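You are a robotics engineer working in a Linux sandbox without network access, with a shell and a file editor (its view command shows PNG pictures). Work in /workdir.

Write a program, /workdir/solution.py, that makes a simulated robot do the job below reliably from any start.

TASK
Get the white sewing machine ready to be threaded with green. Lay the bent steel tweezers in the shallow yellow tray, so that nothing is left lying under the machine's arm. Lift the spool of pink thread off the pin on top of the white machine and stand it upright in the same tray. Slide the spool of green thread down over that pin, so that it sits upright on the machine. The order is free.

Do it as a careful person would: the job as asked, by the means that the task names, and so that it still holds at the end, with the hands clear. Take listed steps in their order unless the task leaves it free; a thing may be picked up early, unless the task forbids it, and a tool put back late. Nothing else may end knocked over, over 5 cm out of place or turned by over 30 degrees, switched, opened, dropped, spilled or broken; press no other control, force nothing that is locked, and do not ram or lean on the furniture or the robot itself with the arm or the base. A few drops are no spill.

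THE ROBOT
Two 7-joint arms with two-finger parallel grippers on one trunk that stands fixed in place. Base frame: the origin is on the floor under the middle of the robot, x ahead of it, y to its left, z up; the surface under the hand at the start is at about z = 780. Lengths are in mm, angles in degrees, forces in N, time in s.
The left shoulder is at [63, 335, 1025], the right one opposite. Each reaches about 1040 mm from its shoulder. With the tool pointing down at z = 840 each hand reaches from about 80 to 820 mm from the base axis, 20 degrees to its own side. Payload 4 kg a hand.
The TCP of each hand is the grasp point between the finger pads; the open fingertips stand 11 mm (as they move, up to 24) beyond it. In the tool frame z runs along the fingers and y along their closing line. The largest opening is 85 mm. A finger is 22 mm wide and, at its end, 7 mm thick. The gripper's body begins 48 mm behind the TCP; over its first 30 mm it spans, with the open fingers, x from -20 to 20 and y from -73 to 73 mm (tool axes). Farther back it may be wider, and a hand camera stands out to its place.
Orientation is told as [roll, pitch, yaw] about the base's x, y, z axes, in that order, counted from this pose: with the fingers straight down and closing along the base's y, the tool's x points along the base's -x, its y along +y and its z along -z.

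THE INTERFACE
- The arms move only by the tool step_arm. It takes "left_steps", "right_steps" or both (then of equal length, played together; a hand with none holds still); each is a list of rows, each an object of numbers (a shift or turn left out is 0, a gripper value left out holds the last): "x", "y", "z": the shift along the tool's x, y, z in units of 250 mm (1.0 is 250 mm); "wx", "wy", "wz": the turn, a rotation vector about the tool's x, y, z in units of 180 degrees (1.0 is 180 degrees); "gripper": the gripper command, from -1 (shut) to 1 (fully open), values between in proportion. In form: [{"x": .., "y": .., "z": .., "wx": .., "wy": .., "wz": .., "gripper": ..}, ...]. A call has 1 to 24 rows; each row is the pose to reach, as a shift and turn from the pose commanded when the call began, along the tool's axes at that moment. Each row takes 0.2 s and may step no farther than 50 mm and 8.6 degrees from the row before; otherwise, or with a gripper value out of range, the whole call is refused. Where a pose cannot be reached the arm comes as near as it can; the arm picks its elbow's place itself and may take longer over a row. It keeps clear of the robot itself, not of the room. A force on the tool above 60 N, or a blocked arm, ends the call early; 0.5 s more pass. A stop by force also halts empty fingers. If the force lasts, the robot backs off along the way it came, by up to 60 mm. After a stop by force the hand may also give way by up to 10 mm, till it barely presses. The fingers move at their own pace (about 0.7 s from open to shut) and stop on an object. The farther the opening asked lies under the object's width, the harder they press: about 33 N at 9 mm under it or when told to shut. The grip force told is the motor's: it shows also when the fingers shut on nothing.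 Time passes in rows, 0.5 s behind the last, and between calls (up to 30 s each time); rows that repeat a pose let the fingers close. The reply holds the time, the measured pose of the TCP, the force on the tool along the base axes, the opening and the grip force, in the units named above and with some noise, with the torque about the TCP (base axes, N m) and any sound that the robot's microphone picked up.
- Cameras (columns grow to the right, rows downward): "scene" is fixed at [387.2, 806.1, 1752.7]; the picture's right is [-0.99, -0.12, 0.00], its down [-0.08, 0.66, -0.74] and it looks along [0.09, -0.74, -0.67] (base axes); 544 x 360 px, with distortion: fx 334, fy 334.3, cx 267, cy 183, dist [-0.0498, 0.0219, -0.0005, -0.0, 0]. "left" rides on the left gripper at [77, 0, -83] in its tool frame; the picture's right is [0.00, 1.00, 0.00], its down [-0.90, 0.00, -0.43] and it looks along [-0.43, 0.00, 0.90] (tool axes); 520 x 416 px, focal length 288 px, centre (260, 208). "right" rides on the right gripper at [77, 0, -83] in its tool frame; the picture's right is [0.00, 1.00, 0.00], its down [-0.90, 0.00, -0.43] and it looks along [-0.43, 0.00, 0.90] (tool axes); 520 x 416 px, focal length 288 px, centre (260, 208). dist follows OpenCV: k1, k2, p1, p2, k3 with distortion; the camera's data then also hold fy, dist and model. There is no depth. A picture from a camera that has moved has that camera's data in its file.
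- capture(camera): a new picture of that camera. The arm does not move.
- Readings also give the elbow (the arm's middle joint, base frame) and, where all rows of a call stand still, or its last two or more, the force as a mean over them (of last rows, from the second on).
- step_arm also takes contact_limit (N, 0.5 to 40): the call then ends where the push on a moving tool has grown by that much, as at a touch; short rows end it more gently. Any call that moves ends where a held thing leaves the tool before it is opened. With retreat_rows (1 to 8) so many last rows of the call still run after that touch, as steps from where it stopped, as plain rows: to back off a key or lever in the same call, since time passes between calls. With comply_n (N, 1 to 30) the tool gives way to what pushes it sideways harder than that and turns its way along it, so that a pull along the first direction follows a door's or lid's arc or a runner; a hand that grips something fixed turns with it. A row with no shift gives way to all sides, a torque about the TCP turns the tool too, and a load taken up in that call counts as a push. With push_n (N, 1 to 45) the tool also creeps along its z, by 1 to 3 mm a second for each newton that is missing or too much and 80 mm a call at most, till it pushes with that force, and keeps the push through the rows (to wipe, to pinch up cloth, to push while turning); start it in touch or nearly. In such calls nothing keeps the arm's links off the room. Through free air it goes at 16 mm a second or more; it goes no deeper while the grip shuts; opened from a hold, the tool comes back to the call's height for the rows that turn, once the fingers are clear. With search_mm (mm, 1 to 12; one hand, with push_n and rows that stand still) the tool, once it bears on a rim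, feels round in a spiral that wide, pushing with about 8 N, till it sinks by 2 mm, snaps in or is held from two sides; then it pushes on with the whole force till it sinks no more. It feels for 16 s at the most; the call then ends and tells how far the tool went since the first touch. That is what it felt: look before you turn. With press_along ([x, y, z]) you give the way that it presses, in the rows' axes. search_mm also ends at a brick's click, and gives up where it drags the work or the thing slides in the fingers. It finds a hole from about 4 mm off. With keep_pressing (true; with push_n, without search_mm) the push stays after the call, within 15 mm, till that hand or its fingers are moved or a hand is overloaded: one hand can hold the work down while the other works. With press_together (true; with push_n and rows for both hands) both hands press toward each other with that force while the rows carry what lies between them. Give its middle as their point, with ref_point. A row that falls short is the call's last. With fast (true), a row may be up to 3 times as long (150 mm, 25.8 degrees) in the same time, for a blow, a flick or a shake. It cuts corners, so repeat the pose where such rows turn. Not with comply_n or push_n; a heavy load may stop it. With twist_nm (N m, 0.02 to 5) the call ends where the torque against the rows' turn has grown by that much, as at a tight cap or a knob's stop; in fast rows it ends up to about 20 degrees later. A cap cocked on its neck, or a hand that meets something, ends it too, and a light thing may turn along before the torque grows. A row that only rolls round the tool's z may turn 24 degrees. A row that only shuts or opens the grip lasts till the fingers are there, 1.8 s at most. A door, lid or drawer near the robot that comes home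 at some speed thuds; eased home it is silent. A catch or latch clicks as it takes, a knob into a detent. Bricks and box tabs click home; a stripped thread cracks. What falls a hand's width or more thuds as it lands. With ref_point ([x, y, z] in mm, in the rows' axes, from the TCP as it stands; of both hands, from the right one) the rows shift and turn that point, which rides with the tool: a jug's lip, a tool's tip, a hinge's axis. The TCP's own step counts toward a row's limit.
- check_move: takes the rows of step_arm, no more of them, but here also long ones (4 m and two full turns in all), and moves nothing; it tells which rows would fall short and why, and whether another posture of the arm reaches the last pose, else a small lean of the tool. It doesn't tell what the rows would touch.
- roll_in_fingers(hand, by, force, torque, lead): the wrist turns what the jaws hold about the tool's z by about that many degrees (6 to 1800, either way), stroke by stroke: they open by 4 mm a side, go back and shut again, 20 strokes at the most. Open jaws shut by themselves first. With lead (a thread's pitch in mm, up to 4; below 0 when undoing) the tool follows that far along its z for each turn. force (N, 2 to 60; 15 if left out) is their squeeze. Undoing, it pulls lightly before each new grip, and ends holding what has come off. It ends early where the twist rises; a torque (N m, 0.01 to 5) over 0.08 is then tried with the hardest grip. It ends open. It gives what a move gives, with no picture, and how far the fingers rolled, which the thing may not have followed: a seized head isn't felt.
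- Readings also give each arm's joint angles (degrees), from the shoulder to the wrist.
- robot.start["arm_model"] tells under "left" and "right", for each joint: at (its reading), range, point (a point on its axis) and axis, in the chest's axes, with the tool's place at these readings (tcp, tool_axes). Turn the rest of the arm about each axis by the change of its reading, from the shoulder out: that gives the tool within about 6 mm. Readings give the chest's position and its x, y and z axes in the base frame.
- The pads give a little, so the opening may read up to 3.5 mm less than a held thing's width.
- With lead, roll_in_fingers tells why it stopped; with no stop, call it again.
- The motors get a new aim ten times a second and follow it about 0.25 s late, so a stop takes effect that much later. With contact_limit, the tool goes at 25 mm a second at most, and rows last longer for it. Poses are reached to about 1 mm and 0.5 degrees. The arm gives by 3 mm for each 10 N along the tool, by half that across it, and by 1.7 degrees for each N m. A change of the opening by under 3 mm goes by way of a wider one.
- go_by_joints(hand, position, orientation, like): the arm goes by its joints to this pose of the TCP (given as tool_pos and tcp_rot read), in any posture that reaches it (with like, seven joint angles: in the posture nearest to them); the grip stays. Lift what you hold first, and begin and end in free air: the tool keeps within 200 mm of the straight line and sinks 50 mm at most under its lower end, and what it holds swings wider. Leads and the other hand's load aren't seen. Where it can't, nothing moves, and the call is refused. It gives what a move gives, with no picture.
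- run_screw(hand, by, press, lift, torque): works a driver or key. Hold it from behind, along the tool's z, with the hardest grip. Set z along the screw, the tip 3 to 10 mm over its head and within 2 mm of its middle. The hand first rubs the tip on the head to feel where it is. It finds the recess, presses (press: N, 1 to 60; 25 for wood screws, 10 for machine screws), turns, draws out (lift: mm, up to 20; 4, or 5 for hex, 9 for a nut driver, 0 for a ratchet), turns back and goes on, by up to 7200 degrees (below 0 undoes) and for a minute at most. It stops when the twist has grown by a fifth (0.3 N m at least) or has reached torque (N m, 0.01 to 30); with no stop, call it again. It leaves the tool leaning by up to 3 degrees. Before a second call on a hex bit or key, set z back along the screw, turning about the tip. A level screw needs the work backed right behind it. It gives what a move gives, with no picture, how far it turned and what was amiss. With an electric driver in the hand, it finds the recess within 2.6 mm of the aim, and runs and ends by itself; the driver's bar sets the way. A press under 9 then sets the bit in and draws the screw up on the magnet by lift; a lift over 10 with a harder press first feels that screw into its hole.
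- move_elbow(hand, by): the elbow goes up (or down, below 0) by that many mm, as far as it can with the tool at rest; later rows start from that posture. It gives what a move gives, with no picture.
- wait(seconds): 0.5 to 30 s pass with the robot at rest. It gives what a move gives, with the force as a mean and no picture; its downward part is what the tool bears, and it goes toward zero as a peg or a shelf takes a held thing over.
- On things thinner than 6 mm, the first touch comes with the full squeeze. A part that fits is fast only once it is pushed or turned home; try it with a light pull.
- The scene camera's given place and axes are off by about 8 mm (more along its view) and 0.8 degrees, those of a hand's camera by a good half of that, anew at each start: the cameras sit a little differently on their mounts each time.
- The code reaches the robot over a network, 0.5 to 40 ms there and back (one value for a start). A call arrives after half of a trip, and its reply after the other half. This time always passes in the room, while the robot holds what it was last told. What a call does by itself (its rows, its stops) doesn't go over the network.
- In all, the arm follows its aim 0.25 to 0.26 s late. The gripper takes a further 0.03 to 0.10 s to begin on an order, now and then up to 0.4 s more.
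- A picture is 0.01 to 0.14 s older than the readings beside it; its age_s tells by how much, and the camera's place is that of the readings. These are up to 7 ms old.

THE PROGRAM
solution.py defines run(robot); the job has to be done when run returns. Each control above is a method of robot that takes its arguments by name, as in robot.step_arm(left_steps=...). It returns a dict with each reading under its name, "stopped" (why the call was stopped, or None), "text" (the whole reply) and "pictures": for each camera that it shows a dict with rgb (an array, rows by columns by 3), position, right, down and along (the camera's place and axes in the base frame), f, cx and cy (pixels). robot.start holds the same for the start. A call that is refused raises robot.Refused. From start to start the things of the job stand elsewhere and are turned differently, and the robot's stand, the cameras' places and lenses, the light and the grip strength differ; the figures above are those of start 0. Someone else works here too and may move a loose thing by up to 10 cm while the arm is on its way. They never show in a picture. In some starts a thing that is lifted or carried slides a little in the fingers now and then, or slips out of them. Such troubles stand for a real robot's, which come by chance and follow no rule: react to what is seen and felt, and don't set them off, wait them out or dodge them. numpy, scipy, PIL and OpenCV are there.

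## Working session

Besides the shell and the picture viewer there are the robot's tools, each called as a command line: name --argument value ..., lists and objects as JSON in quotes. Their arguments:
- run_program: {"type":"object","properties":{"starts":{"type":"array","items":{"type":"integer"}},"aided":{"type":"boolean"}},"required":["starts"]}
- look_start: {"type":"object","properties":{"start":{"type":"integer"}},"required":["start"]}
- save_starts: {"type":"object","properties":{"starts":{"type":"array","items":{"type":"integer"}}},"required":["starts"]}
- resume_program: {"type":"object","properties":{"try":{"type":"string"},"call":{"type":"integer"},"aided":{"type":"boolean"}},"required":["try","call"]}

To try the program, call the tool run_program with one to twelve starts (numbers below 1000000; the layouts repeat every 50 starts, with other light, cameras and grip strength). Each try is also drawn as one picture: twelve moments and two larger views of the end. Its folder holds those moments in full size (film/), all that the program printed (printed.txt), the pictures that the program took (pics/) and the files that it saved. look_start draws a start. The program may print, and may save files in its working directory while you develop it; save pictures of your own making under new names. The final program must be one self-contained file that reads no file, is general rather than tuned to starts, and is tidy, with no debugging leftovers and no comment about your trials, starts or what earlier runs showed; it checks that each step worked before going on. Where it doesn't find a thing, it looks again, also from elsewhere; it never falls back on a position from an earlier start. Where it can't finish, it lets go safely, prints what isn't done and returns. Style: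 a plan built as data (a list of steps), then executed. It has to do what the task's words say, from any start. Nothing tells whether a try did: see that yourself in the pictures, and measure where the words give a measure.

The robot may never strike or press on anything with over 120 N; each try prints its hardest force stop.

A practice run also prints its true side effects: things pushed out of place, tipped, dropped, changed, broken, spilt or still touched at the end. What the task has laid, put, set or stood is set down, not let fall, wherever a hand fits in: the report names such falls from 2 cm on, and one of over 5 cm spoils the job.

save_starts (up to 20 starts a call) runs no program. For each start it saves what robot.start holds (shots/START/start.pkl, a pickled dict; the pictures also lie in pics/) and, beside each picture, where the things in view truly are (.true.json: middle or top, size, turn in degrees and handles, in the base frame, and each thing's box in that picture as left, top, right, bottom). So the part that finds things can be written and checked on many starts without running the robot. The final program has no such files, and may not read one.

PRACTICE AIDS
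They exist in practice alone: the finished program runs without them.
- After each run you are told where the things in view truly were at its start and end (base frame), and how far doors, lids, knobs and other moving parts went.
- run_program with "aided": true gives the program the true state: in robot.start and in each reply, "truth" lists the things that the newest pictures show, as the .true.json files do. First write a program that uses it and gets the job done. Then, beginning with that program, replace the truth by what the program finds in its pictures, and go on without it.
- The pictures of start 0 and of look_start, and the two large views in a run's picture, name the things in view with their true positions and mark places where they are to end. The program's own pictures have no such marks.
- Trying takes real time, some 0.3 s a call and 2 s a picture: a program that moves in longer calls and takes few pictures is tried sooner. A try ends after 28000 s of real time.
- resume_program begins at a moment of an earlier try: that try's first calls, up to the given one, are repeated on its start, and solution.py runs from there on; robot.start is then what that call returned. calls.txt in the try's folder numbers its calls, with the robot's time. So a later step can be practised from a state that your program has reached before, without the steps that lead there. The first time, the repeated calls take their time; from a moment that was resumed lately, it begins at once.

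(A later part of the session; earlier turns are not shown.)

```bash
cd /workdir; cat dev/c_see.py dev/d_find.py
```

```text
# ---------------------------------------------------------------- pictures

Outline = namedtuple("Outline", "pixels normals tinted shown")


class View:
    """A picture of the hand camera. mount corrects its place in the tool frame and its roll, gains its colour cast."""
    GLARE = 0.45    # pixels by which what is bright spills over an edge

    def __init__(self, picture, gap, mount=(0, 0, 0, 0), gains=1):
        self.rgb = np.minimum(picture["rgb"] * gains, 255).astype(np.float32)
        self.white = cv2.GaussianBlur(self.rgb.min(axis=2), (0, 0), 0.6)
        red, green, blue = cv2.GaussianBlur(self.rgb, (0, 0), 0.8).transpose(2, 0, 1)
        self.plain = 200 - np.clip(np.maximum(5 * (green - np.maximum(red, blue)) + 30, 1.5 * (red - green) - 10), 0, 200)
        self.focal, self.centre = picture["f"], np.array([picture["cx"], picture["cy"]]) - 0.5
        self.gap = gap
        self.given_axes = np.column_stack([picture["right"], picture["down"], picture["along"]])
        tilt = heading(CAMERA_TILT)
        self.tool_rot = self.given_axes @ np.array([[0, 1, 0], [-tilt[0], 0, -tilt[1]], [-tilt[1], 0, tilt[0]]])
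        self.tool_pos = np.array(picture["position"]) - self.tool_rot @ CAMERA_IN_TOOL
        self.set_mount(mount)
        self.clear = np.ones(self.white.shape, np.float32)

    def set_mount(self, mount):
        self.position = self.from_tool(CAMERA_IN_TOOL + mount[:3])
        self.axes = self.given_axes @ about_z(mount[3])

    def from_tool(self, points):
        return self.tool_pos + np.asarray(points, float) @ self.tool_rot.T

    def project(self, points):
        local = (np.asarray(points, float) - self.position) @ self.axes
        return self.centre + self.focal * local[..., :2] / np.maximum(local[..., 2:], 1)

    def on_plane(self, pixels, z):
        """Where the rays through the pixels meet a level plane; far away for those that miss it."""
        flat = (np.asarray(pixels, float) - self.centre) / self.focal
        rays = np.concatenate([flat, np.ones_like(flat[..., :1])], -1) @ self.axes.T
        length = (z - self.position[2]) / rays[..., 2:]
        return self.position + rays * np.where(length > 0, length, 1e5)

    def sample(self, image, pixels):
        return cv2.remap(image, pixels.astype(np.float32), None, cv2.INTER_LINEAR, borderValue=0)

    def hide(self, points):
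        """Leave out the part of the picture that these points enclose."""
        hull = cv2.convexHull(np.round(self.project(points)).astype(np.int32))
        cv2.fillConvexPoly(self.clear, hull, 0)

    def hide_hand(self):
        half, tip = self.gap / 2, fingertip_reach(self.gap)
        for side in (1, -1):
            pad = block((-11, 11), (half - 0.5, half + 7.5), (tip + 0.5, tip - 38), n=2)
            pad += block((-8, 8), (half, half + 16), (tip - 4, tip - 38), n=2)
            links = block((-14, 14), (half + 6, half + 40), (tip - 38, tip - 50), n=2)
            links += block((-20, 20), (half + 4, half + 20), (tip - 38, tip - 50), n=2) + block((-20, 20), (5, 80), (-72, -80), n=2)
            for part in (pad, links):
                self.hide(self.from_tool(np.array(part) * [1, side, 1]))
        self.hide(self.from_tool(block((-32, 32), (-40, 40), (-66, -80), n=2)))

    def trace(self, points, tangents, darker, tinted=False, shown=True):
        """Points on edges as pixels, each with the edge's normal toward its darker or, if tinted, more coloured side."""
        pixels = self.project(points)
        along = unit(self.project(points + 0.1 * tangents) - pixels + 1e-9)
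        normals = along[:, ::-1] * [1, -1]
        toward = np.sum((self.project(points + 0.1 * darker) - pixels) * normals, axis=1, keepdims=True)
        return Outline(pixels, normals * np.where(toward < 0, -1, 1), tinted, shown)

    def edges(self, outline, reach):
        """How far along each normal the nearest fall in brightness lies, whether there is one, and whether it is in view."""
        offsets = np.arange(-reach - 1, reach + 1.1, 0.5)
        places = outline.pixels[:, None] + offsets[:, None] * outline.normals[:, None]
        profile = np.where(np.reshape(outline.tinted, (-1, 1)), self.sample(self.plain, places), self.sample(self.white, places))
        fall = (profile[:, :-2] - profile[:, 2:]) / (profile.mean(axis=1, keepdims=True) + 40)
        best = 1 + np.argmax((fall * np.exp(-0.5 * (offsets[1:-1] / reach) ** 2))[:, 1:-1], axis=1)
        before, peak, after = (fall[np.arange(len(fall)), best + k] for k in (-1, 0, 1))
        between = np.clip((after - before) / np.maximum(2 * (2 * peak - before - after), 1e-6), -1, 1)
        seen = outline.shown & (self.sample(self.clear, places[:, len(offsets) // 2 + np.array([-2, 2])]).min(axis=1) > 0.99)
        return offsets[best + 1] + between / 2 - self.GLARE, seen & (peak > 0.04), seen


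def support(view, outline, values, reach):
    """The share of an outline's visible points that lie on an edge, and how many are visible."""
    offset, found, seen = view.edges(outline(values), reach)
    return float(np.sum(found * np.exp(-2 * (offset / reach) ** 2)) / max(seen.sum(), 1)), float(seen.mean())


def fit_outline(view, outline, guesses, spread, reach=4, least_seen=0.5):
    """Move the most promising guesses, within spread, till the outline lies on edges; the best (support, values)."""
    def rated(values, reach):
        share, seen = support(view, outline, values, reach)
        return share * min(1, seen / least_seen), values

    def refined(guess):
        free = np.diag(spread)[:, np.array(spread) > 0]
        moved = np.zeros(free.shape[1])
        for span in (reach, reach, 3, 2, 2, 2):
            now = outline(guess + free @ moved)
            offset, found, _ = view.edges(now, span)
            nudged = [outline(guess + free @ moved + step * 0.01) for step in free.T]
            slopes = np.column_stack([np.sum((other.pixels - now.pixels) * now.normals, 1) * 100 for other in nudged])
            weights = found / (1 + (2.5 * offset / span) ** 2)
            moved += np.linalg.solve((slopes.T * weights) @ slopes + np.eye(len(moved)),
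                                     (slopes.T * weights) @ offset - moved)
        return rated(guess + free @ moved, 2)

    ranked = sorted((rated(np.array(guess, float), reach) for guess in guesses), key=lambda item: -item[0])
    return max((refined(guess) for _, guess in ranked[:4]), key=lambda item: item[0], default=(0, None))


def segment(start, end, darker, count):
    """A straight edge as rows of point, tangent and direction to its darker side."""
    start, end = np.array(start, float), np.array(end, float)
    return np.hstack([np.linspace(start, end, count), np.tile(np.r_[unit(end - start), darker], (count, 1))])


def finger_outline(view, mount):
    half, tip = view.gap / 2, fingertip_reach(view.gap)
    edges = np.vstack([segment((-11, half, tip - 7), (-11, half, tip - 35), (1, 1, 0), 14),
                       segment((-5, half - 0.2, tip), (5, half - 0.2, tip), (0, 1, -1), 8),
                       segment((10, half + 1.5, tip - 1.5), (10, half + 5.5, tip - 1.5), (0, 0, -1), 8),
                       segment((11, half + 6.6, tip - 3), (11, half + 6.6, tip - 7), (0, -1, 0), 5),
                       segment((-11, half + 1, tip - 37.3), (-11, half + 5, tip - 37.3), (0, 0, 1), 6)])
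    edges = np.vstack([edges, edges * ([1, -1, 1] * 3)])
    moved = copy.copy(view)
    moved.set_mount(mount)
    return moved.trace(view.from_tool(edges[:, :3]), edges[:, 3:6] @ view.tool_rot.T, edges[:, 6:] @ view.tool_rot.T)


def spool_outline(view, middle, axis):
    """The hole and the rim of the end that faces the camera, and the border of the thread."""
    sight = view.position - middle
    axis = unit(axis) * (1 if sight @ axis >= 0 else -1)
    near = unit(sight - axis * (sight @ axis))
    side = np.cross(axis, near)

    def arc(height, radius, first, last, count, darker):
        angles = np.radians(np.linspace(first, last, count))[:, None]
        out = near * np.cos(angles) + side * np.sin(angles)
        return np.hstack([middle + axis * height + out * radius, np.cross(axis, out), out * darker[0] + axis * darker[1]])

    top, rim, thread = SPOOL_HEIGHT / 2, SPOOL_RADIUS - 0.3, SPOOL_RADIUS - 1
    grazing = heading(np.degrees(np.arccos(min(1, thread / (sight @ near + 1e-6)))))
    end = np.vstack([arc(top, 3.5, 0, 330, 12, (-1, 0)), arc(top, rim, 110, 250, 10, (1, 0)),
                     arc(top - 1.2, rim, -60, 60, 14, (1, -1))])
    body = [arc(2.7 - top, thread, -60, 60, 14, (0, 1))]
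    for out in (near * grazing[0] + side * grazing[1] * sign for sign in (1, -1)):
        body.append(segment(middle + out * thread + axis * (5 - top), middle + out * thread + axis * 4, -out, 7))
    edges = np.vstack([end, *body])
    on_body, points = np.arange(len(edges)) >= len(end), edges[:, :3] - middle
    past_end = points + (sight - points) * ((top - points @ axis) / ((sight - points) @ axis + 1e-6))[:, None]
    shown = ~on_body | (np.linalg.norm(past_end - axis * top, axis=1) > rim + 0.5)
    return view.trace(edges[:, :3], edges[:, 3:6], edges[:, 6:], on_body, shown)


def tray_outline(view, x, y, yaw):
    """The tray's silhouette: the foot of the walls that face the camera, and the rim of the others."""
    middle, edges = np.array([x, y, 0]), []
    for k in range(4):
        out, along = heading(yaw + 90 * k), heading(yaw + 90 * k + 90)
        wall = middle + out * TRAY_OUTER[k % 2]
        wall += UP * TABLE if (view.position - wall) @ out > 0 else UP * TRAY_RIM - out * 0.8
        half = along * (TRAY_OUTER[1 - k % 2] - 4)
        edges.append(segment(wall - half, wall + half, -out, 20))
    edges = np.vstack(edges)
    return view.trace(edges[:, :3], edges[:, 3:6], edges[:, 6:])


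# ---------------------------------------------------------------- finding things

class Thing(namedtuple("Thing", "middle axis")):
    """Where a thing is, and the way its long axis points."""

    @property
    def yaw(self):
        return yaw_of(self.axis)

    def moved(self, shift, rot):
        return type(self)(shift + rot @ self.middle, rot @ self.axis)

    def relative_to(self, shift, rot):
        return self.moved(-rot.T @ shift, rot.T)

    def along(self, *distances):
        return self.middle + np.array(distances)[:, None] * self.axis

    def boxes(self):
        return placed_boxes(self.shape, self.middle, self.yaw)


class Spool(Thing):
    """Its axis points to its top, the end with the label."""

    @property
    def upright(self):
        return self.axis[2] > 0.9

    @property
    def lying(self):
        return abs(self.axis[2]) < 0.7

    @property
    def shape(self):
        half = np.roll([SPOOL_HEIGHT / 2, SPOOL_RADIUS, SPOOL_RADIUS], 0 if self.lying else 2)
        return [(-half, half, 5)]

    def points(self):
        return np.vstack([self.along(-22, 0, 22) + side for side in block((-12, 12), (-14, 14), (-12, 12), n=2)])


class Tweezers(Thing):
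    shape = [([-TWEEZERS_LENGTH / 2, -4, -4], [TWEEZERS_LENGTH / 2, 4, 7], 2)]

    def points(self):
        return self.along(*np.linspace(-TWEEZERS_LENGTH / 2, TWEEZERS_LENGTH / 2, 17))


class Tray(Thing):
    """Its middle is that of its floor."""
    shape = [([61, -45, -20], [65, 45, 16], 0), ([-65, -45, -20], [-61, 45, 16], 0),
             ([-65, 41, -20], [65, 45, 16], 0), ([-65, -45, -20], [65, -41, 16], 0)]

    def inside(self, points):
        """How far inside the walls each point lies."""
        return (TRAY_INNER - np.abs((points - self.middle) @ about_z(self.yaw))[..., :2]).min(axis=-1)

    def diagonals(self):
        return [self.yaw + turn for turn in (33, -33, 147, -147)]


def colour_mask(view, colour, paleness=0.7):
    red, green, blue = cv2.GaussianBlur(view.rgb, (0, 0), 0.8).transpose(2, 0, 1)
    if colour == "pink":
        mask = (red > 1.6 * green + 8) & (blue > 0.75 * green) & (blue < red)
    elif colour == "green":
        mask = (green > 1.04 * red + 1) & (green > 1.15 * blue + 1) & (2 * green > 1.17 * (red + blue)) & (red < 130)
    else:
        mask = (blue < paleness * green) & (red > 0.92 * green) & (red < 1.45 * green) & (green > 30)
    return (mask & (view.clear > 0)).astype(np.uint8)


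def blobs(mask, least):
    """The pixels of each patch of a mask."""
    count, labels, stats, _ = cv2.connectedComponentsWithStats(mask)
    return [np.argwhere(labels == k)[:, ::-1] for k in range(1, count) if stats[k, cv2.CC_STAT_AREA] >= least]


def find_mount(view):
    """How the camera sits on the hand, from the outline of the fingertips: roughly first, then closely."""
    mount, outline = np.zeros(4), functools.partial(finger_outline, view)
    for across, along, count, reach in ((15, 24, 9, 12), (3, 6, 7, 4)):
        shifts = block((-across, across), (-across, across), (-along, along), n=count) @ (view.given_axes.T @ view.tool_rot)
        share, mount = fit_outline(view, outline, mount + np.c_[shifts, np.zeros(len(shifts))], [5, 5, 5, 0.5], reach)
    return mount if share > 0.6 else None


def find_gains(view):
    """The factors that take out the picture's colour cast, from the grey edges of the finger pads."""
    half, tip = view.gap / 2, fingertip_reach(view.gap)
    edge = np.array(block((11, 11), (half + 2, half + 5), (tip - 8, tip - 32), n=7))
    grey = np.median(view.sample(view.rgb, view.project(view.from_tool([edge, edge * [1, -1, 1]]))), axis=(0, 1))
    return PAD_GREY * grey[1] / grey


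def find_facing(view, pin):
    """How the machine is turned, from where the bobbin's red spot lies round its pin."""
    yaws, sizes = np.arange(-45, 45, 0.3), np.arange(0.94, 1.06, 0.005)
    points = at_height(pin, BED) + np.array([[about_z(yaw) @ BOBBIN_MARK * size for yaw in yaws] for size in sizes])
    red, green, _ = cv2.GaussianBlur(view.rgb, (0, 0), 0.8).transpose(2, 0, 1)
    redness = view.sample(view.clear * (red - green) / (red + green + 40), view.project(points))
    spots = (cv2.GaussianBlur(redness, (0, 0), 1.5) - cv2.GaussianBlur(redness, (0, 0), 6)).max(axis=0)
    return float(yaws[spots.argmax()]) if spots.max() > 0.04 else None


def thread_share(view, mask, spool):
    """How much of the thread that faces the camera has the colour."""
    sight = view.position - spool.middle
    axis = spool.axis * np.sign(sight @ spool.axis)
    near = unit(sight - axis * (sight @ axis))
    points = [spool.middle + 13 * (near * np.cos(a) + np.cross(axis, near) * np.sin(a)) + axis * height
              for a in np.linspace(-0.6, 0.6, 7) for height in np.linspace(-12, 4, 7)]
    return float(view.sample(mask.astype(np.float32), view.project(points)[None]).mean())


def top_first(view, spool):
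    """The spool with its axis toward the end that has the label, as far as that shows; the other end is plain."""
    axis = spool.axis * np.sign((view.position - spool.middle) @ spool.axis)
    one = unit(np.cross(axis, view.position - spool.middle))
    rays = np.array([one * x + np.cross(axis, one) * y for x, y, _ in map(heading, range(0, 360, 20))])
    pixels = view.project(spool.middle + axis * SPOOL_HEIGHT / 2 + np.arange(8)[:, None, None] * rays)
    end = view.sample(view.white, pixels) * view.sample(view.clear, pixels)
    return spool._replace(axis=-axis if end.min() > 0.78 * np.median(end) else axis)


def find_spools(view, colour, levels, rests):
    """Spools of a colour that stand or lie on one of the levels, best first; rests(point, level) says where they can."""
    mask, found = colour_mask(view, colour), []
    for pixels, level in itertools.product(blobs(mask, 8), levels):
        places = [view.on_plane(pixels.mean(axis=0), level + height) for height in (14, 0, 7, 21)]
        pixel = np.linalg.norm(places[0] - view.position) / view.focal
        if not rests(places[0], level) or not 50 < len(pixels) * pixel ** 2 < 2600:
            continue
        standing = [np.r_[place[:2], level + SPOOL_HEIGHT / 2, UP] for place in places]
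        lying = [np.r_[places[0] + heading(yaw) * shift, heading(yaw)] for yaw in range(0, 180, 15) for shift in (-4, 0, 4)]
        fits = [fit_outline(view, lambda v: spool_outline(view, v[:3], v[3:]), guesses, spread, reach=4 + 2 // pixel)
                for guesses, spread in ((standing, [10, 10, 0.3, 0, 0, 0]), (lying, [10, 10, 0.5, 0.3, 0.3, 0]))]
        share, values = max(fits, key=lambda fit: fit[0])
        spool = Spool(values[:3], unit(values[3:]))
        if share > 0.5 and thread_share(view, mask, spool) > 0.5:
            found.append((share, spool if level == PIN_FOOT else top_first(view, spool)))
    return [spool for _, spool in sorted(found, key=lambda item: -item[0])]


def find_held_spool(view):
    """The spool between the fingers, in the tool frame. Where no thread shows, it points at the camera."""
    def spool(values):
        end, axis = values[:3], unit(values[3:] if len(values) > 3 else CAMERA_IN_TOOL - values)
        return Spool(end - axis * SPOOL_HEIGHT / 2, axis)

    def outline(values):
        return spool_outline(view, *spool(values).moved(view.tool_pos, view.tool_rot))

    def thread(values):
        whole = outline(values)
        return whole._replace(shown=whole.shown & whole.tinted)

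    ends = [(x, 0, z) for x in range(-14, 21, 2) for z in range(-14, 23, 4)]
    share, end = fit_outline(view, outline, ends, [6, 1, 6], reach=5)
    if share < 0.4:
        return None
    guesses = [np.r_[end, aim(0, dip)[2]] for dip in range(-10, 80, 4)]
    _, slanted = fit_outline(view, outline, guesses, [6, 1, 6, 0.2, 0.01, 0.2], reach=6, least_seen=1)
    share, seen = support(view, thread, slanted, 2)
    return spool(slanted if share > 0.12 and seen > 0.25 else end)


def find_tray(view, last, rests):
    """The tray, also where only a corner of it shows at the place where it was last seen."""
    def outline(values):
        return tray_outline(view, *values)

    def yellow_share(values):
        floor = at_height(values, TRAY_FLOOR) + np.array(block((-58, 58), (-38, 38), (0, 0), n=7)) @ about_z(values[2]).T
        pixels = view.project(floor)[None]
        return view.sample(yellow, pixels).sum() / max(view.sample(view.clear, pixels).sum(), 1)

    def has_walls(values):
        middle, shade = at_height(values, TRAY_FLOOR), []
        for k in range(4):
            out, along = heading(values[2] + 90 * k), heading(values[2] + 90 * k + 90)
            foot = middle + out * TRAY_INNER[k % 2] + along * np.linspace(-30, 30, 9)[:, None]
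            wall, floor = view.project(foot + UP * 9)[None], view.project(foot - out * 15)[None]
            seen = view.sample(view.clear, wall) * view.sample(view.clear, floor) > 0.99
            if unit(view.position - foot[4]) @ out < -0.25 and seen.sum() > 2:
                ratio = view.sample(view.rgb, wall)[..., 1] / (view.sample(view.rgb, floor)[..., 1] + 1)
                shade.append(np.percentile(ratio[seen], 30))
        return min(shade, default=1) < 0.8

    yellow, fits = colour_mask(view, "yellow", 0.82).astype(np.float32), []
    for paleness in (0.6, 0.7, 0.78):
        for pixels in blobs(cv2.morphologyEx(colour_mask(view, "yellow", paleness), cv2.MORPH_CLOSE, np.ones((5, 5))), 150):
            middle, size, yaw = cv2.minAreaRect(view.on_plane(pixels, TABLE + 9)[:, :2].astype(np.float32))
            if 50 < min(size) < 125 and 90 < max(size) < 170 and rests(at_height(middle, TABLE), TABLE):
                guesses = [(middle[0] + x, middle[1] + y, yaw + turn + 90 * k) for k in (0, 1) for turn in (0, -6, 6)
                           for x in (0, -7, 7) for y in (0, -7, 7)]
                fits.append(fit_outline(view, outline, guesses, [10, 10, 8], least_seen=0.6))
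    fits = [fit for fit in fits if yellow_share(fit[1]) > 0.5 and has_walls(fit[1])]
    if last:
        guesses = [(last.middle[0] + x, last.middle[1] + y, last.yaw) for x in (0, -5, 5) for y in (0, -5, 5)]
        fit = fit_outline(view, outline, guesses, [6, 6, 3], reach=5, least_seen=0.25)
        fits += [fit] if yellow_share(fit[1]) > 0.1 else []
    share, values = max(fits, key=lambda fit: fit[0], default=(0, None))
    return Tray(at_height(values, TRAY_FLOOR), heading(values[2])) if share > 0.58 else None


def surface_marks(view, points, possible, boxes):
    """Seen from straight above: how much each point of a level grid stands out from the ground, and which are in view."""
    pixels = view.project(points)
    flat = view.sample(view.rgb, pixels)
    ground = cv2.medianBlur(flat.astype(np.uint8), 25).astype(np.float32)
    darker = (ground - flat) / (ground.mean(axis=2, keepdims=True) + 30)
    seen = possible & (view.sample(view.clear, pixels) > 0.99) & (ground.max(axis=2) > 45)
    seen[seen] = ~hidden(boxes, view.position, points[seen]) & ~hidden(boxes, view.position, points[seen] - 3.5 * UP)
    if points[0, 0, 2] > BED:
        contrast = darker.max(axis=2).clip(0)
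    else:
        tint, ground_tint = (np.ptp(image, axis=2) / (image.max(axis=2) + 30) for image in (flat, ground))
        contrast = np.abs(darker).max(axis=2) * (tint < ground_tint + 0.1)
    seen = cv2.erode(seen.astype(np.float32), np.ones((5, 5)))
    contrast = cv2.morphologyEx(contrast * seen, cv2.MORPH_CLOSE, np.ones((7, 7)))     # glints leave holes
    return contrast ** 2 / (contrast ** 2 + 0.1 ** 2), seen


def fit_ends(view, tweezers, boxes):
    """Slide the tweezers along their line to where the picture shows edges that run with it."""
    steps = np.arange(-TWEEZERS_LENGTH / 2 - 40, TWEEZERS_LENGTH / 2 + 40.1, 0.5)
    points = tweezers.along(*steps) + np.arange(-9, 9.1, 0.5)[:, None, None] * np.cross(UP, tweezers.axis)
    pixels = view.project(points)
    strip = cv2.GaussianBlur(np.log(view.sample(view.rgb, pixels) + 30), (0, 0), sigmaX=2.5, sigmaY=1)
    across, along = (np.abs(slope).max(axis=2) for slope in np.gradient(strip, axis=(0, 1)))
    edges = (across - 1.5 * along).clip(0).max(axis=0)
    seen = (view.sample(view.clear, pixels) * ~hidden(boxes, view.position, points)).min(axis=0) > 0.99
    typical = np.percentile(edges * seen, 90) * 0.15 + 0.003
    fits = np.correlate((edges / (edges + typical) - 0.5) * seen, np.ones(int(2 * TWEEZERS_LENGTH) + 1), "valid")
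    return Tweezers(tweezers.along(np.flatnonzero(fits > fits.max() - 1.5).mean() / 2 - 40)[0], tweezers.axis)


def find_tweezers(view, around, reach, rests, boxes):
    """The strip of the tweezers' size that stands out most from the level surface round a point, and how clearly."""
    steps = np.arange(-reach, reach + 1.0)
    points = around + np.stack(np.meshgrid(steps, steps, [4.0]), -1)[:, :, 0]
    possible = rests(points, around[2])
    layers = np.dstack([*surface_marks(view, points, possible, boxes), possible]).astype(np.float32)
    half, best = int(TWEEZERS_LENGTH / 2), (0, None)
    for yaw in np.arange(0, 180, 1.5):
        mark, seen, can = cv2.split(cv2.warpAffine(layers, cv2.getRotationMatrix2D((reach, reach), yaw, 1), possible.shape))
        band = cv2.blur(mark, (1, 9))
        ridge = band - np.maximum(np.roll(band, 13, 0), np.roll(band, -13, 0))
        quarter = cv2.blur(np.minimum(ridge, 0.6), (half // 2 + 1, 3))
        before, *parts, after = (np.roll(quarter, shift * half // 4, 1) for shift in (-6, -3, -1, 1, 3, 6))
        score = np.mean(parts, axis=0) + 0.5 * np.minimum(*parts[1:3]) + 0.2 * cv2.blur(ridge, (2 * half + 1, 1))
        score -= 0.5 * np.maximum(before, after).clip(0)
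        score *= (cv2.blur(seen, (2 * half + 1, 9)) > 0.6) & (cv2.blur(can, (2 * half + 1, 1)) > 0.9)
        row, column = np.unravel_index(score.argmax(), score.shape)
        if score[row, column] > best[0]:
            best = float(score[row, column]), Tweezers(around + about_z(yaw) @ [column - reach, row - reach, 4], heading(yaw))
    return best
```

```bash
cd /workdir; sed -n 1,330p dev/e_job.py
```

```text
# ---------------------------------------------------------------- what the robot knows

class Survey:
    """The right arm with its camera, and what it has seen so far."""
    OVERVIEW = np.array([385.0, -150.0, 1300.0])
    # Where to look on the table, from the pin.
    TABLE_SPOTS = [(-380, 100), (-380, 350), (-220, 250), (-220, 80), (-380, -120), (-200, 450), (-250, -200)]
    BED_SPOT = (-45, 150)

    def __init__(self, robot):
        self.robot = robot
        self.arm = Arm(robot, "right", self.obstacles)
        self.fixtures, self.machine = placed_boxes(FIXTURES + LEFT_SHOULDER), placed_boxes(UNEXPLORED)
        self.mounts, self.gains = [], []    # what the first pictures tell of the camera
        self.pin, self.facing = None, 0.0
        self.things = {}                    # by name, where each loose thing was last seen
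        self.held, self.hold = None, None   # the name of what is in the hand, and its place in the tool frame
        self.fallen = set()                 # what has slipped from the fingers and has not been set down since

    @property
    def fixed(self):
        return self.fixtures + self.machine

    def loose(self, *without):
        return [box for name, thing in self.things.items() if name not in (*without, self.held) for box in thing.boxes()]

    def obstacles(self):
        snags = placed_boxes(SNAG_ZONE, at_height(self.pin, 0), self.facing) if self.held == "pink spool" else []
        return self.fixed + self.loose() + snags

    def from_pin(self, x, y, z):
        return at_height(self.pin, z) + about_z(self.facing) @ [x, y, 0]

    def set_machine(self, pin):
        self.pin = at_height(pin, PIN_FOOT)
        self.machine = placed_boxes(MACHINE + SURROUNDINGS, at_height(pin, 0), self.facing)

    def rests(self, points, level, slack=0):
        """Whether a thing can rest at these points on this level."""
        points = points * [1, 1, 0] + UP * level
        area = placed_boxes(WORK_AREA, at_height(self.pin, 0), self.facing)
        return ((clearance(area, points) < slack) & (clearance(self.fixed, points - 15 * UP) < -8)
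                & (clearance(self.fixed, points + 8 * UP) > 0))

    def level_under(self, point):
        """The height of the surface on which a thing at this point lies, or would land."""
        if "tray" in self.things and self.things["tray"].inside(point) > 0:
            return TRAY_FLOOR
        return next((level for level in (PIN_FOOT, BED) if point[2] >= level and self.rests(point, level)), TABLE)

    def room(self, poses, gap, without=None):
        """The least room round the hand along the poses. The table and the bed count only where it would scrape them."""
        hand = hand_points(gap)
        points = np.array([pos + hand @ rot.T for pos, rot in poses])
        steps = [np.linspace(a, b, int(np.abs(b - a).max() / 15) + 2) for a, b in zip(points, points[1:])]
        points, (table, *fixtures), (bed, *machine) = np.concatenate([points, *steps]), self.fixtures, self.machine
        if clearance([table, bed], points).min() < 2.5:
            return 0
        return max(0, least_clearance(fixtures + machine + self.loose(without), points, 30))

    @property
    def holds_spool_top_up(self):
        """Whether a spool is so in the fingers that it is upright when they point a little downward."""
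        return self.held in SPOOLS and self.hold.axis @ aim(0, 40)[2] > np.cos(np.radians(38))

    def take(self, name, hold):
        self.held, self.hold = name, hold
        self.arm.load = list(hold.points()) if name else []

    def check_hold(self):
        """Fail if the fingers have lost what they held, and note about where it fell."""
        if self.held and self.arm.gap < THINNEST[self.held]:
            name, thing = self.held, self.hold.moved(*self.arm.measured())
            self.things[name] = thing._replace(middle=at_height(thing.middle, self.level_under(thing.middle) + 4))
            self.fallen.add(name)
            self.take(None, None)
            raise Failure(f"the fingers lost the {name}")

    def picture(self):
        """A new picture with the hand and its load left out. It also tells how a held spool sits."""
        self.arm.rest()
        self.check_hold()
        picture, gap = self.robot.capture(camera="right")["pictures"]["right"], self.arm.gap
        mount = find_mount(View(picture, gap)) if len(self.mounts) < 3 and gap > 50 else None
        if mount is not None:
            self.mounts.append(mount)
            self.gains.append(find_gains(View(picture, gap, mount)))
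        view = View(picture, gap, *[np.median(found, axis=0) for found in (self.mounts, self.gains) if found])
        if self.holds_spool_top_up:
            self.take(self.held, find_held_spool(view) or self.hold)
        if self.held:
            view.hide(view.from_tool(np.vstack([self.hold.points() + [0, side, 0] for side in (-2, 2)])))
        view.hide_hand()
        return view

    def note(self, name, thing, rough):
        """Keep where a thing was seen, unless a rough sight merely confirms what is known."""
        if not (rough and name in self.things and np.linalg.norm(thing.middle - self.things[name].middle) < 25):
            self.things[name] = thing

    def look(self, tweezers_near=None):
        """Note the tray and the spools in a new picture, and the tweezers if a point is given; the names of those seen."""
        view, seen = self.picture(), {}
        tray = find_tray(view, self.things.get("tray"), self.rests)
        if tray:
            seen["tray"] = tray
        for name in SPOOLS.keys() - {self.held}:
            for spool in find_spools(view, SPOOLS[name], (TABLE, BED, PIN_FOOT), functools.partial(self.rests, slack=25))[:1]:
                seen[name] = spool
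        for name, thing in seen.items():
            self.note(name, thing, rough=np.linalg.norm(thing.middle - view.position) > 330)
        return set(seen) | ({"tweezers"} if tweezers_near is not None and self.spot_tweezers(view, tweezers_near) else set())

    def spot_tweezers(self, view, near):
        around = at_height(near, self.level_under(near))
        clarity, tweezers = find_tweezers(view, around, 150, self.rests, self.fixed + self.loose("tweezers"))
        if clarity < 0.45:
            return False
        tweezers = fit_ends(view, tweezers, self.fixed + self.loose("tweezers", "tray"))
        inside = self.things["tray"].inside(tweezers.points())
        if inside.min() < -4 < inside.max():    # they lean on the rim, so they are nearer to the camera than they seem
            toward = view.position - tweezers.middle
            tweezers = tweezers._replace(middle=tweezers.middle + toward * 8 / toward[2] - 8 * UP)
        self.note("tweezers", tweezers, rough=clarity < 0.62)
        return True

    def face(self, target, yaw, dip, distance):
        """Bring the camera to about this view of the target; False if there is no way."""
        options, obstacles, hand = [], self.obstacles(), np.vstack([hand_points(85), *self.arm.load])
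        for turn, lean in itertools.product(range(-180, 180, 15), (0, -8, -16)):
            pos, rot = viewpoint(target, self.facing + yaw + turn, dip + lean, distance)
            blocked = hidden(self.machine, pos + rot @ CAMERA_IN_TOOL, target + 10 * UP)
            if not blocked and clearance(obstacles, pos + hand @ rot.T).min() > 20:
                options.append((abs(turn) * 0.3 + abs(lean), [(pos, rot)]))
        arrived = self.arm.travel(options) is not None
        self.check_hold()
        if arrived and not self.held and self.arm.gap < 80:
            self.arm.grip(85)
        return arrived

    def sees(self, name, target, turn, far=False):
        """Look at a place in the way that suits the thing and the surface there."""
        level = self.level_under(target)
        if level >= BED:
            view = turn / 6, 45, 240
        elif name == "tweezers":    # steel glares from straight above, but only from there do the tray's walls hide nothing
            view = 75 + turn, 85 - abs(turn) / 4 if level == TRAY_FLOOR else 60, 260
        else:
            view = 75 + turn, 52, 430 if far else 260
        return self.face(target, *view) and name in self.look(target if name == "tweezers" else None)

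    def locate(self, name):
        """Get a close, fresh look at a thing: where it was last, and failing that all over the machine and the table."""
        table = [self.from_pin(x, y, TABLE) for x, y in self.TABLE_SPOTS]
        bed, top = self.from_pin(*self.BED_SPOT, BED), self.from_pin(0, 0, PIN_FOOT + 10)
        tray = [self.things["tray"].middle] if "tray" in self.things else []
        places = {"tweezers": [bed] + tray + table, "tray": table}.get(name, table + [bed, top])
        for turn in (0, -50, 50):
            if name in self.things and self.sees(name, self.things[name].middle, turn):
                return self.things[name]
            for place in places:
                if self.sees(name, place, turn, far=True) and (place is bed or self.sees(name, self.things[name].middle, turn)):
                    return self.things[name]
        raise Failure(f"there is no sight of the {name}")

    def pin_spool(self, view):
        """The pink spool at the height of the machine's pin, within the arm's reach."""
        spools = find_spools(view, "pink", [PIN_FOOT], lambda point, level: np.linalg.norm(point[:2]) < 1250)
        return next((spool for spool in spools if spool.upright), None)

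    def find_machine(self):
        """Find the white machine by the pink spool on its pin: from afar first, then from close by."""
        for yaw, dip, side in ((0, 22, 0), (-20, 28, 0), (20, 28, 0), (10, 15, -150), (-10, 35, 100)):
            if self.arm.travel([(0, [(self.OVERVIEW + [0, side, 0], aim(yaw, dip))])]):
                spool = self.pin_spool(self.picture())
                if spool:
                    break
        else:
            raise Failure("there is no sight of a pink spool on a machine")
        self.set_machine(spool.middle)
        for yaw, dip in ((12, 43), (0, 36), (25, 38)):
            if self.face(self.from_pin(-95, 85, 1050), yaw, dip, 270):
                view = self.picture()
                spool = self.pin_spool(view)
                facing = spool and find_facing(view, spool.middle)
                if facing is not None:
                    self.facing, self.things["pink spool"] = facing, spool
                    self.set_machine(spool.middle)
                    return
        raise Failure("the machine does not show clearly from close by")

    def on_pin(self, spool):
        return spool.upright and np.linalg.norm(spool.middle - self.pin - UP * SPOOL_HEIGHT / 2) < 8


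# ---------------------------------------------------------------- what the robot does

class Job(Survey):
    """The actions and the checks that the plan is made of. An option is a cost and a list of tool poses."""
    LEFT_PARKING = np.array([300.0, 620.0, 1250.0])
    TWEEZERS_DIPS = (90, 60, 40, 25)
    SPOOL_DIPS = (30, 26, 23)   # flatter reaches farther; under the last the hand would meet the table

    def __init__(self, robot):
        super().__init__(robot)
        self.left = Arm(robot, "left", lambda: placed_boxes(FIXTURES[:2]))
        self.pin_dip = self.SPOOL_DIPS[0]

    # ---- moves that all actions share

    def approach(self, plan, target=None):
        """Go to the first pose of plan()'s best option and look from there; plan anew while things are not as expected."""
        for attempt in range(4):
            chosen = self.arm.travel(plan())
            self.check_hold()
            if not chosen:
                raise Failure("there is no clear way to the " + (target or "place"))
            seen = self.look(self.things[target].middle if target == "tweezers" else None)
            if target and target not in seen and attempt == 0:
                self.locate(target)
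                continue
            option = min(plan(), key=lambda option: apart(option[1], chosen[1]), default=None)
            if option and apart(option[1], chosen[1]) < 20:
                return option
        raise Failure("things keep moving")

    def advance(self, *poses):
        """Go gently through the poses; where something is in the way, go back and fail."""
        passed = [(self.arm.pos, self.arm.rot)]
        for pose in poses:
            if not self.arm.line(*pose, contact_limit=8):
                self.withdraw(*passed[::-1])
                raise Failure("something is in the way")
            passed.append(pose)

    def withdraw(self, *poses):
        for pose in poses:
            self.arm.line(*pose, stride=15)
        self.check_hold()

    def above(self, height):
        return self.arm.pos + UP * height, self.arm.rot

    def lower(self, pos, rot=None, force=2):
        """Go down till the hand or its load touches, at most 8 mm past a pose; how high above that pose it ends."""
        self.arm.line(pos - 8 * UP, rot, stride=3, contact_limit=force)
        return self.arm.pos[2] - pos[2]

    def shut_on(self, name, thing, *way_back):
        """Take hold of a thing; of a spool in small steps, so that the fingers do not jolt it and its thread."""
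        opening = self.arm.gap
        self.arm.grip(*np.arange(18.4, opening - 4, 3.1)[::-1] if name in SPOOLS else (), 0)
        if self.arm.gap < THINNEST[name]:
            self.arm.grip(opening)
            self.withdraw(*way_back)
            raise Failure(f"the fingers missed the {name}")
        self.take(name, thing.relative_to(*self.arm.measured()))

    def release(self, gap):
        """Open the fingers and note where the thing has been left."""
        self.things[self.held] = self.hold.moved(*self.arm.measured())
        self.fallen.discard(self.held)
        self.take(None, None)
        self.arm.grip(gap)

    # ---- the tweezers

    def laying_cost(self, dip):
        """How awkward it would be to reach into the tray with tweezers that were taken at this slope of the fingers."""
        options = self.tweezers_placings(self.tray_lines(), Tweezers(np.array([-10, 0, 20]), aim(0, dip)[0]))
        return next((options[index][0] / 2 for index, _ in self.arm.postures(options)), 100)

    def reach_for_tweezers(self, spot, yaw, dip, gap):
        """Poses that bring the pads' lowest edge down toward a spot, and the room on that way."""
        rot = aim(yaw, dip)
        touch = spot - rot @ [-11 * (dip < 90), 0, fingertip_reach(gap)]
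        down = [(touch + 14 * UP, rot), (touch + 6 * UP, rot)]
        room = self.room(down, gap, "tweezers") and min(self.room(down, opening, "tweezers") for opening in (gap, 0))
        for steeper in (0, 12, 24) if room > 3 else ():
            poses = [(touch - rot[:, 2] * 110 + 5 * UP, aim(yaw, dip + steeper)), *down]
            if self.room(poses[:2], gap, "tweezers") > 3:
                yield steeper - min(room, 15) * 2, poses

    def tweezers_grasps(self, laying_costs):
        """From above where there is room. Under the machine's arm from the front: shutting swings them into line."""
        tweezers, options = self.things["tweezers"], []
        level = self.level_under(tweezers.middle)
        ways = [(tweezers.yaw + turn, dip) for turn in (0, 180) for dip in self.TWEEZERS_DIPS]
        ways += [(self.facing + turn, 25) for turn in range(-40, 41, 5) if level == BED]
        for (yaw, dip), offset in itertools.product(ways, (0, 12, -12, 25, -25, 38, -38)):
            skew = wrapped(tweezers.yaw - yaw, 180)
            gap, pinch = 26 + abs(skew) * 0.48, at_height(tweezers.middle, level) + heading(yaw + skew) * offset
            in_line = Tweezers(pinch - heading(yaw) * offset + 4 * UP, heading(yaw))
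            cost = max(abs(skew) * 0.3, (abs(skew) - 56) * 3) + (90 - dip) * 0.3 + abs(offset) * 0.7 + laying_costs[dip]
            if abs(skew) < 66:      # slanted pads reach down only with their corners, which must get past the pinch
                reaches = self.reach_for_tweezers(pinch + heading(yaw) * 7 * (dip < 90), yaw, dip, gap)
                options += [(cost + more, poses, gap, in_line) for more, poses in reaches]
        return options

    def tweezers_drags(self):
        """Ways to hook the shut fingers over the tweezers and draw them back, best toward the open."""
        tweezers, options = self.things["tweezers"], []
        level, walls = self.level_under(tweezers.middle), self.machine + self.loose("tweezers")
        ways = itertools.product((90, -90), (0, 30, -30), (25, 30, 45), tweezers.along(0, 40, -40), (10, 2))
        for side, skew, dip, spot, past in ways:
            yaw = tweezers.yaw + side + skew
            hook, back = at_height(spot, level) + heading(yaw) * past, -heading(yaw) * 45
            if self.rests(hook + back * 1.3, level) and self.level_under(hook + back + UP) == level:
                gain = np.diff(clearance(walls[level == BED:], np.array([hook, hook + back]) + 10 * UP))[0]
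                for cost, poses in self.reach_for_tweezers(hook, yaw, dip, 0):
                    poses.append((poses[-1][0] + back, poses[-1][1]))
                    if self.room(poses[-2:], 0, "tweezers") > 3:
                        options.append((cost - gain - 5 * past + abs(skew) * 0.3, poses))
        return options

    def draw_tweezers_out(self):
        _, (standoff, hover, (work, _), (back, _)) = self.approach(self.tweezers_drags, "tweezers")
        self.arm.grip(0)
        self.advance(hover)
        self.lower(work - 6 * UP, force=3)
        self.arm.line(self.arm.pos + back - work, stride=5, contact_limit=10)
        self.withdraw(self.above(14), standoff)
        self.locate("tweezers")

    def pick_tweezers(self):
        plan = functools.partial(self.tweezers_grasps, {dip: self.laying_cost(dip) for dip in self.TWEEZERS_DIPS})
        if not self.arm.postures(plan()):
            self.draw_tweezers_out()
```

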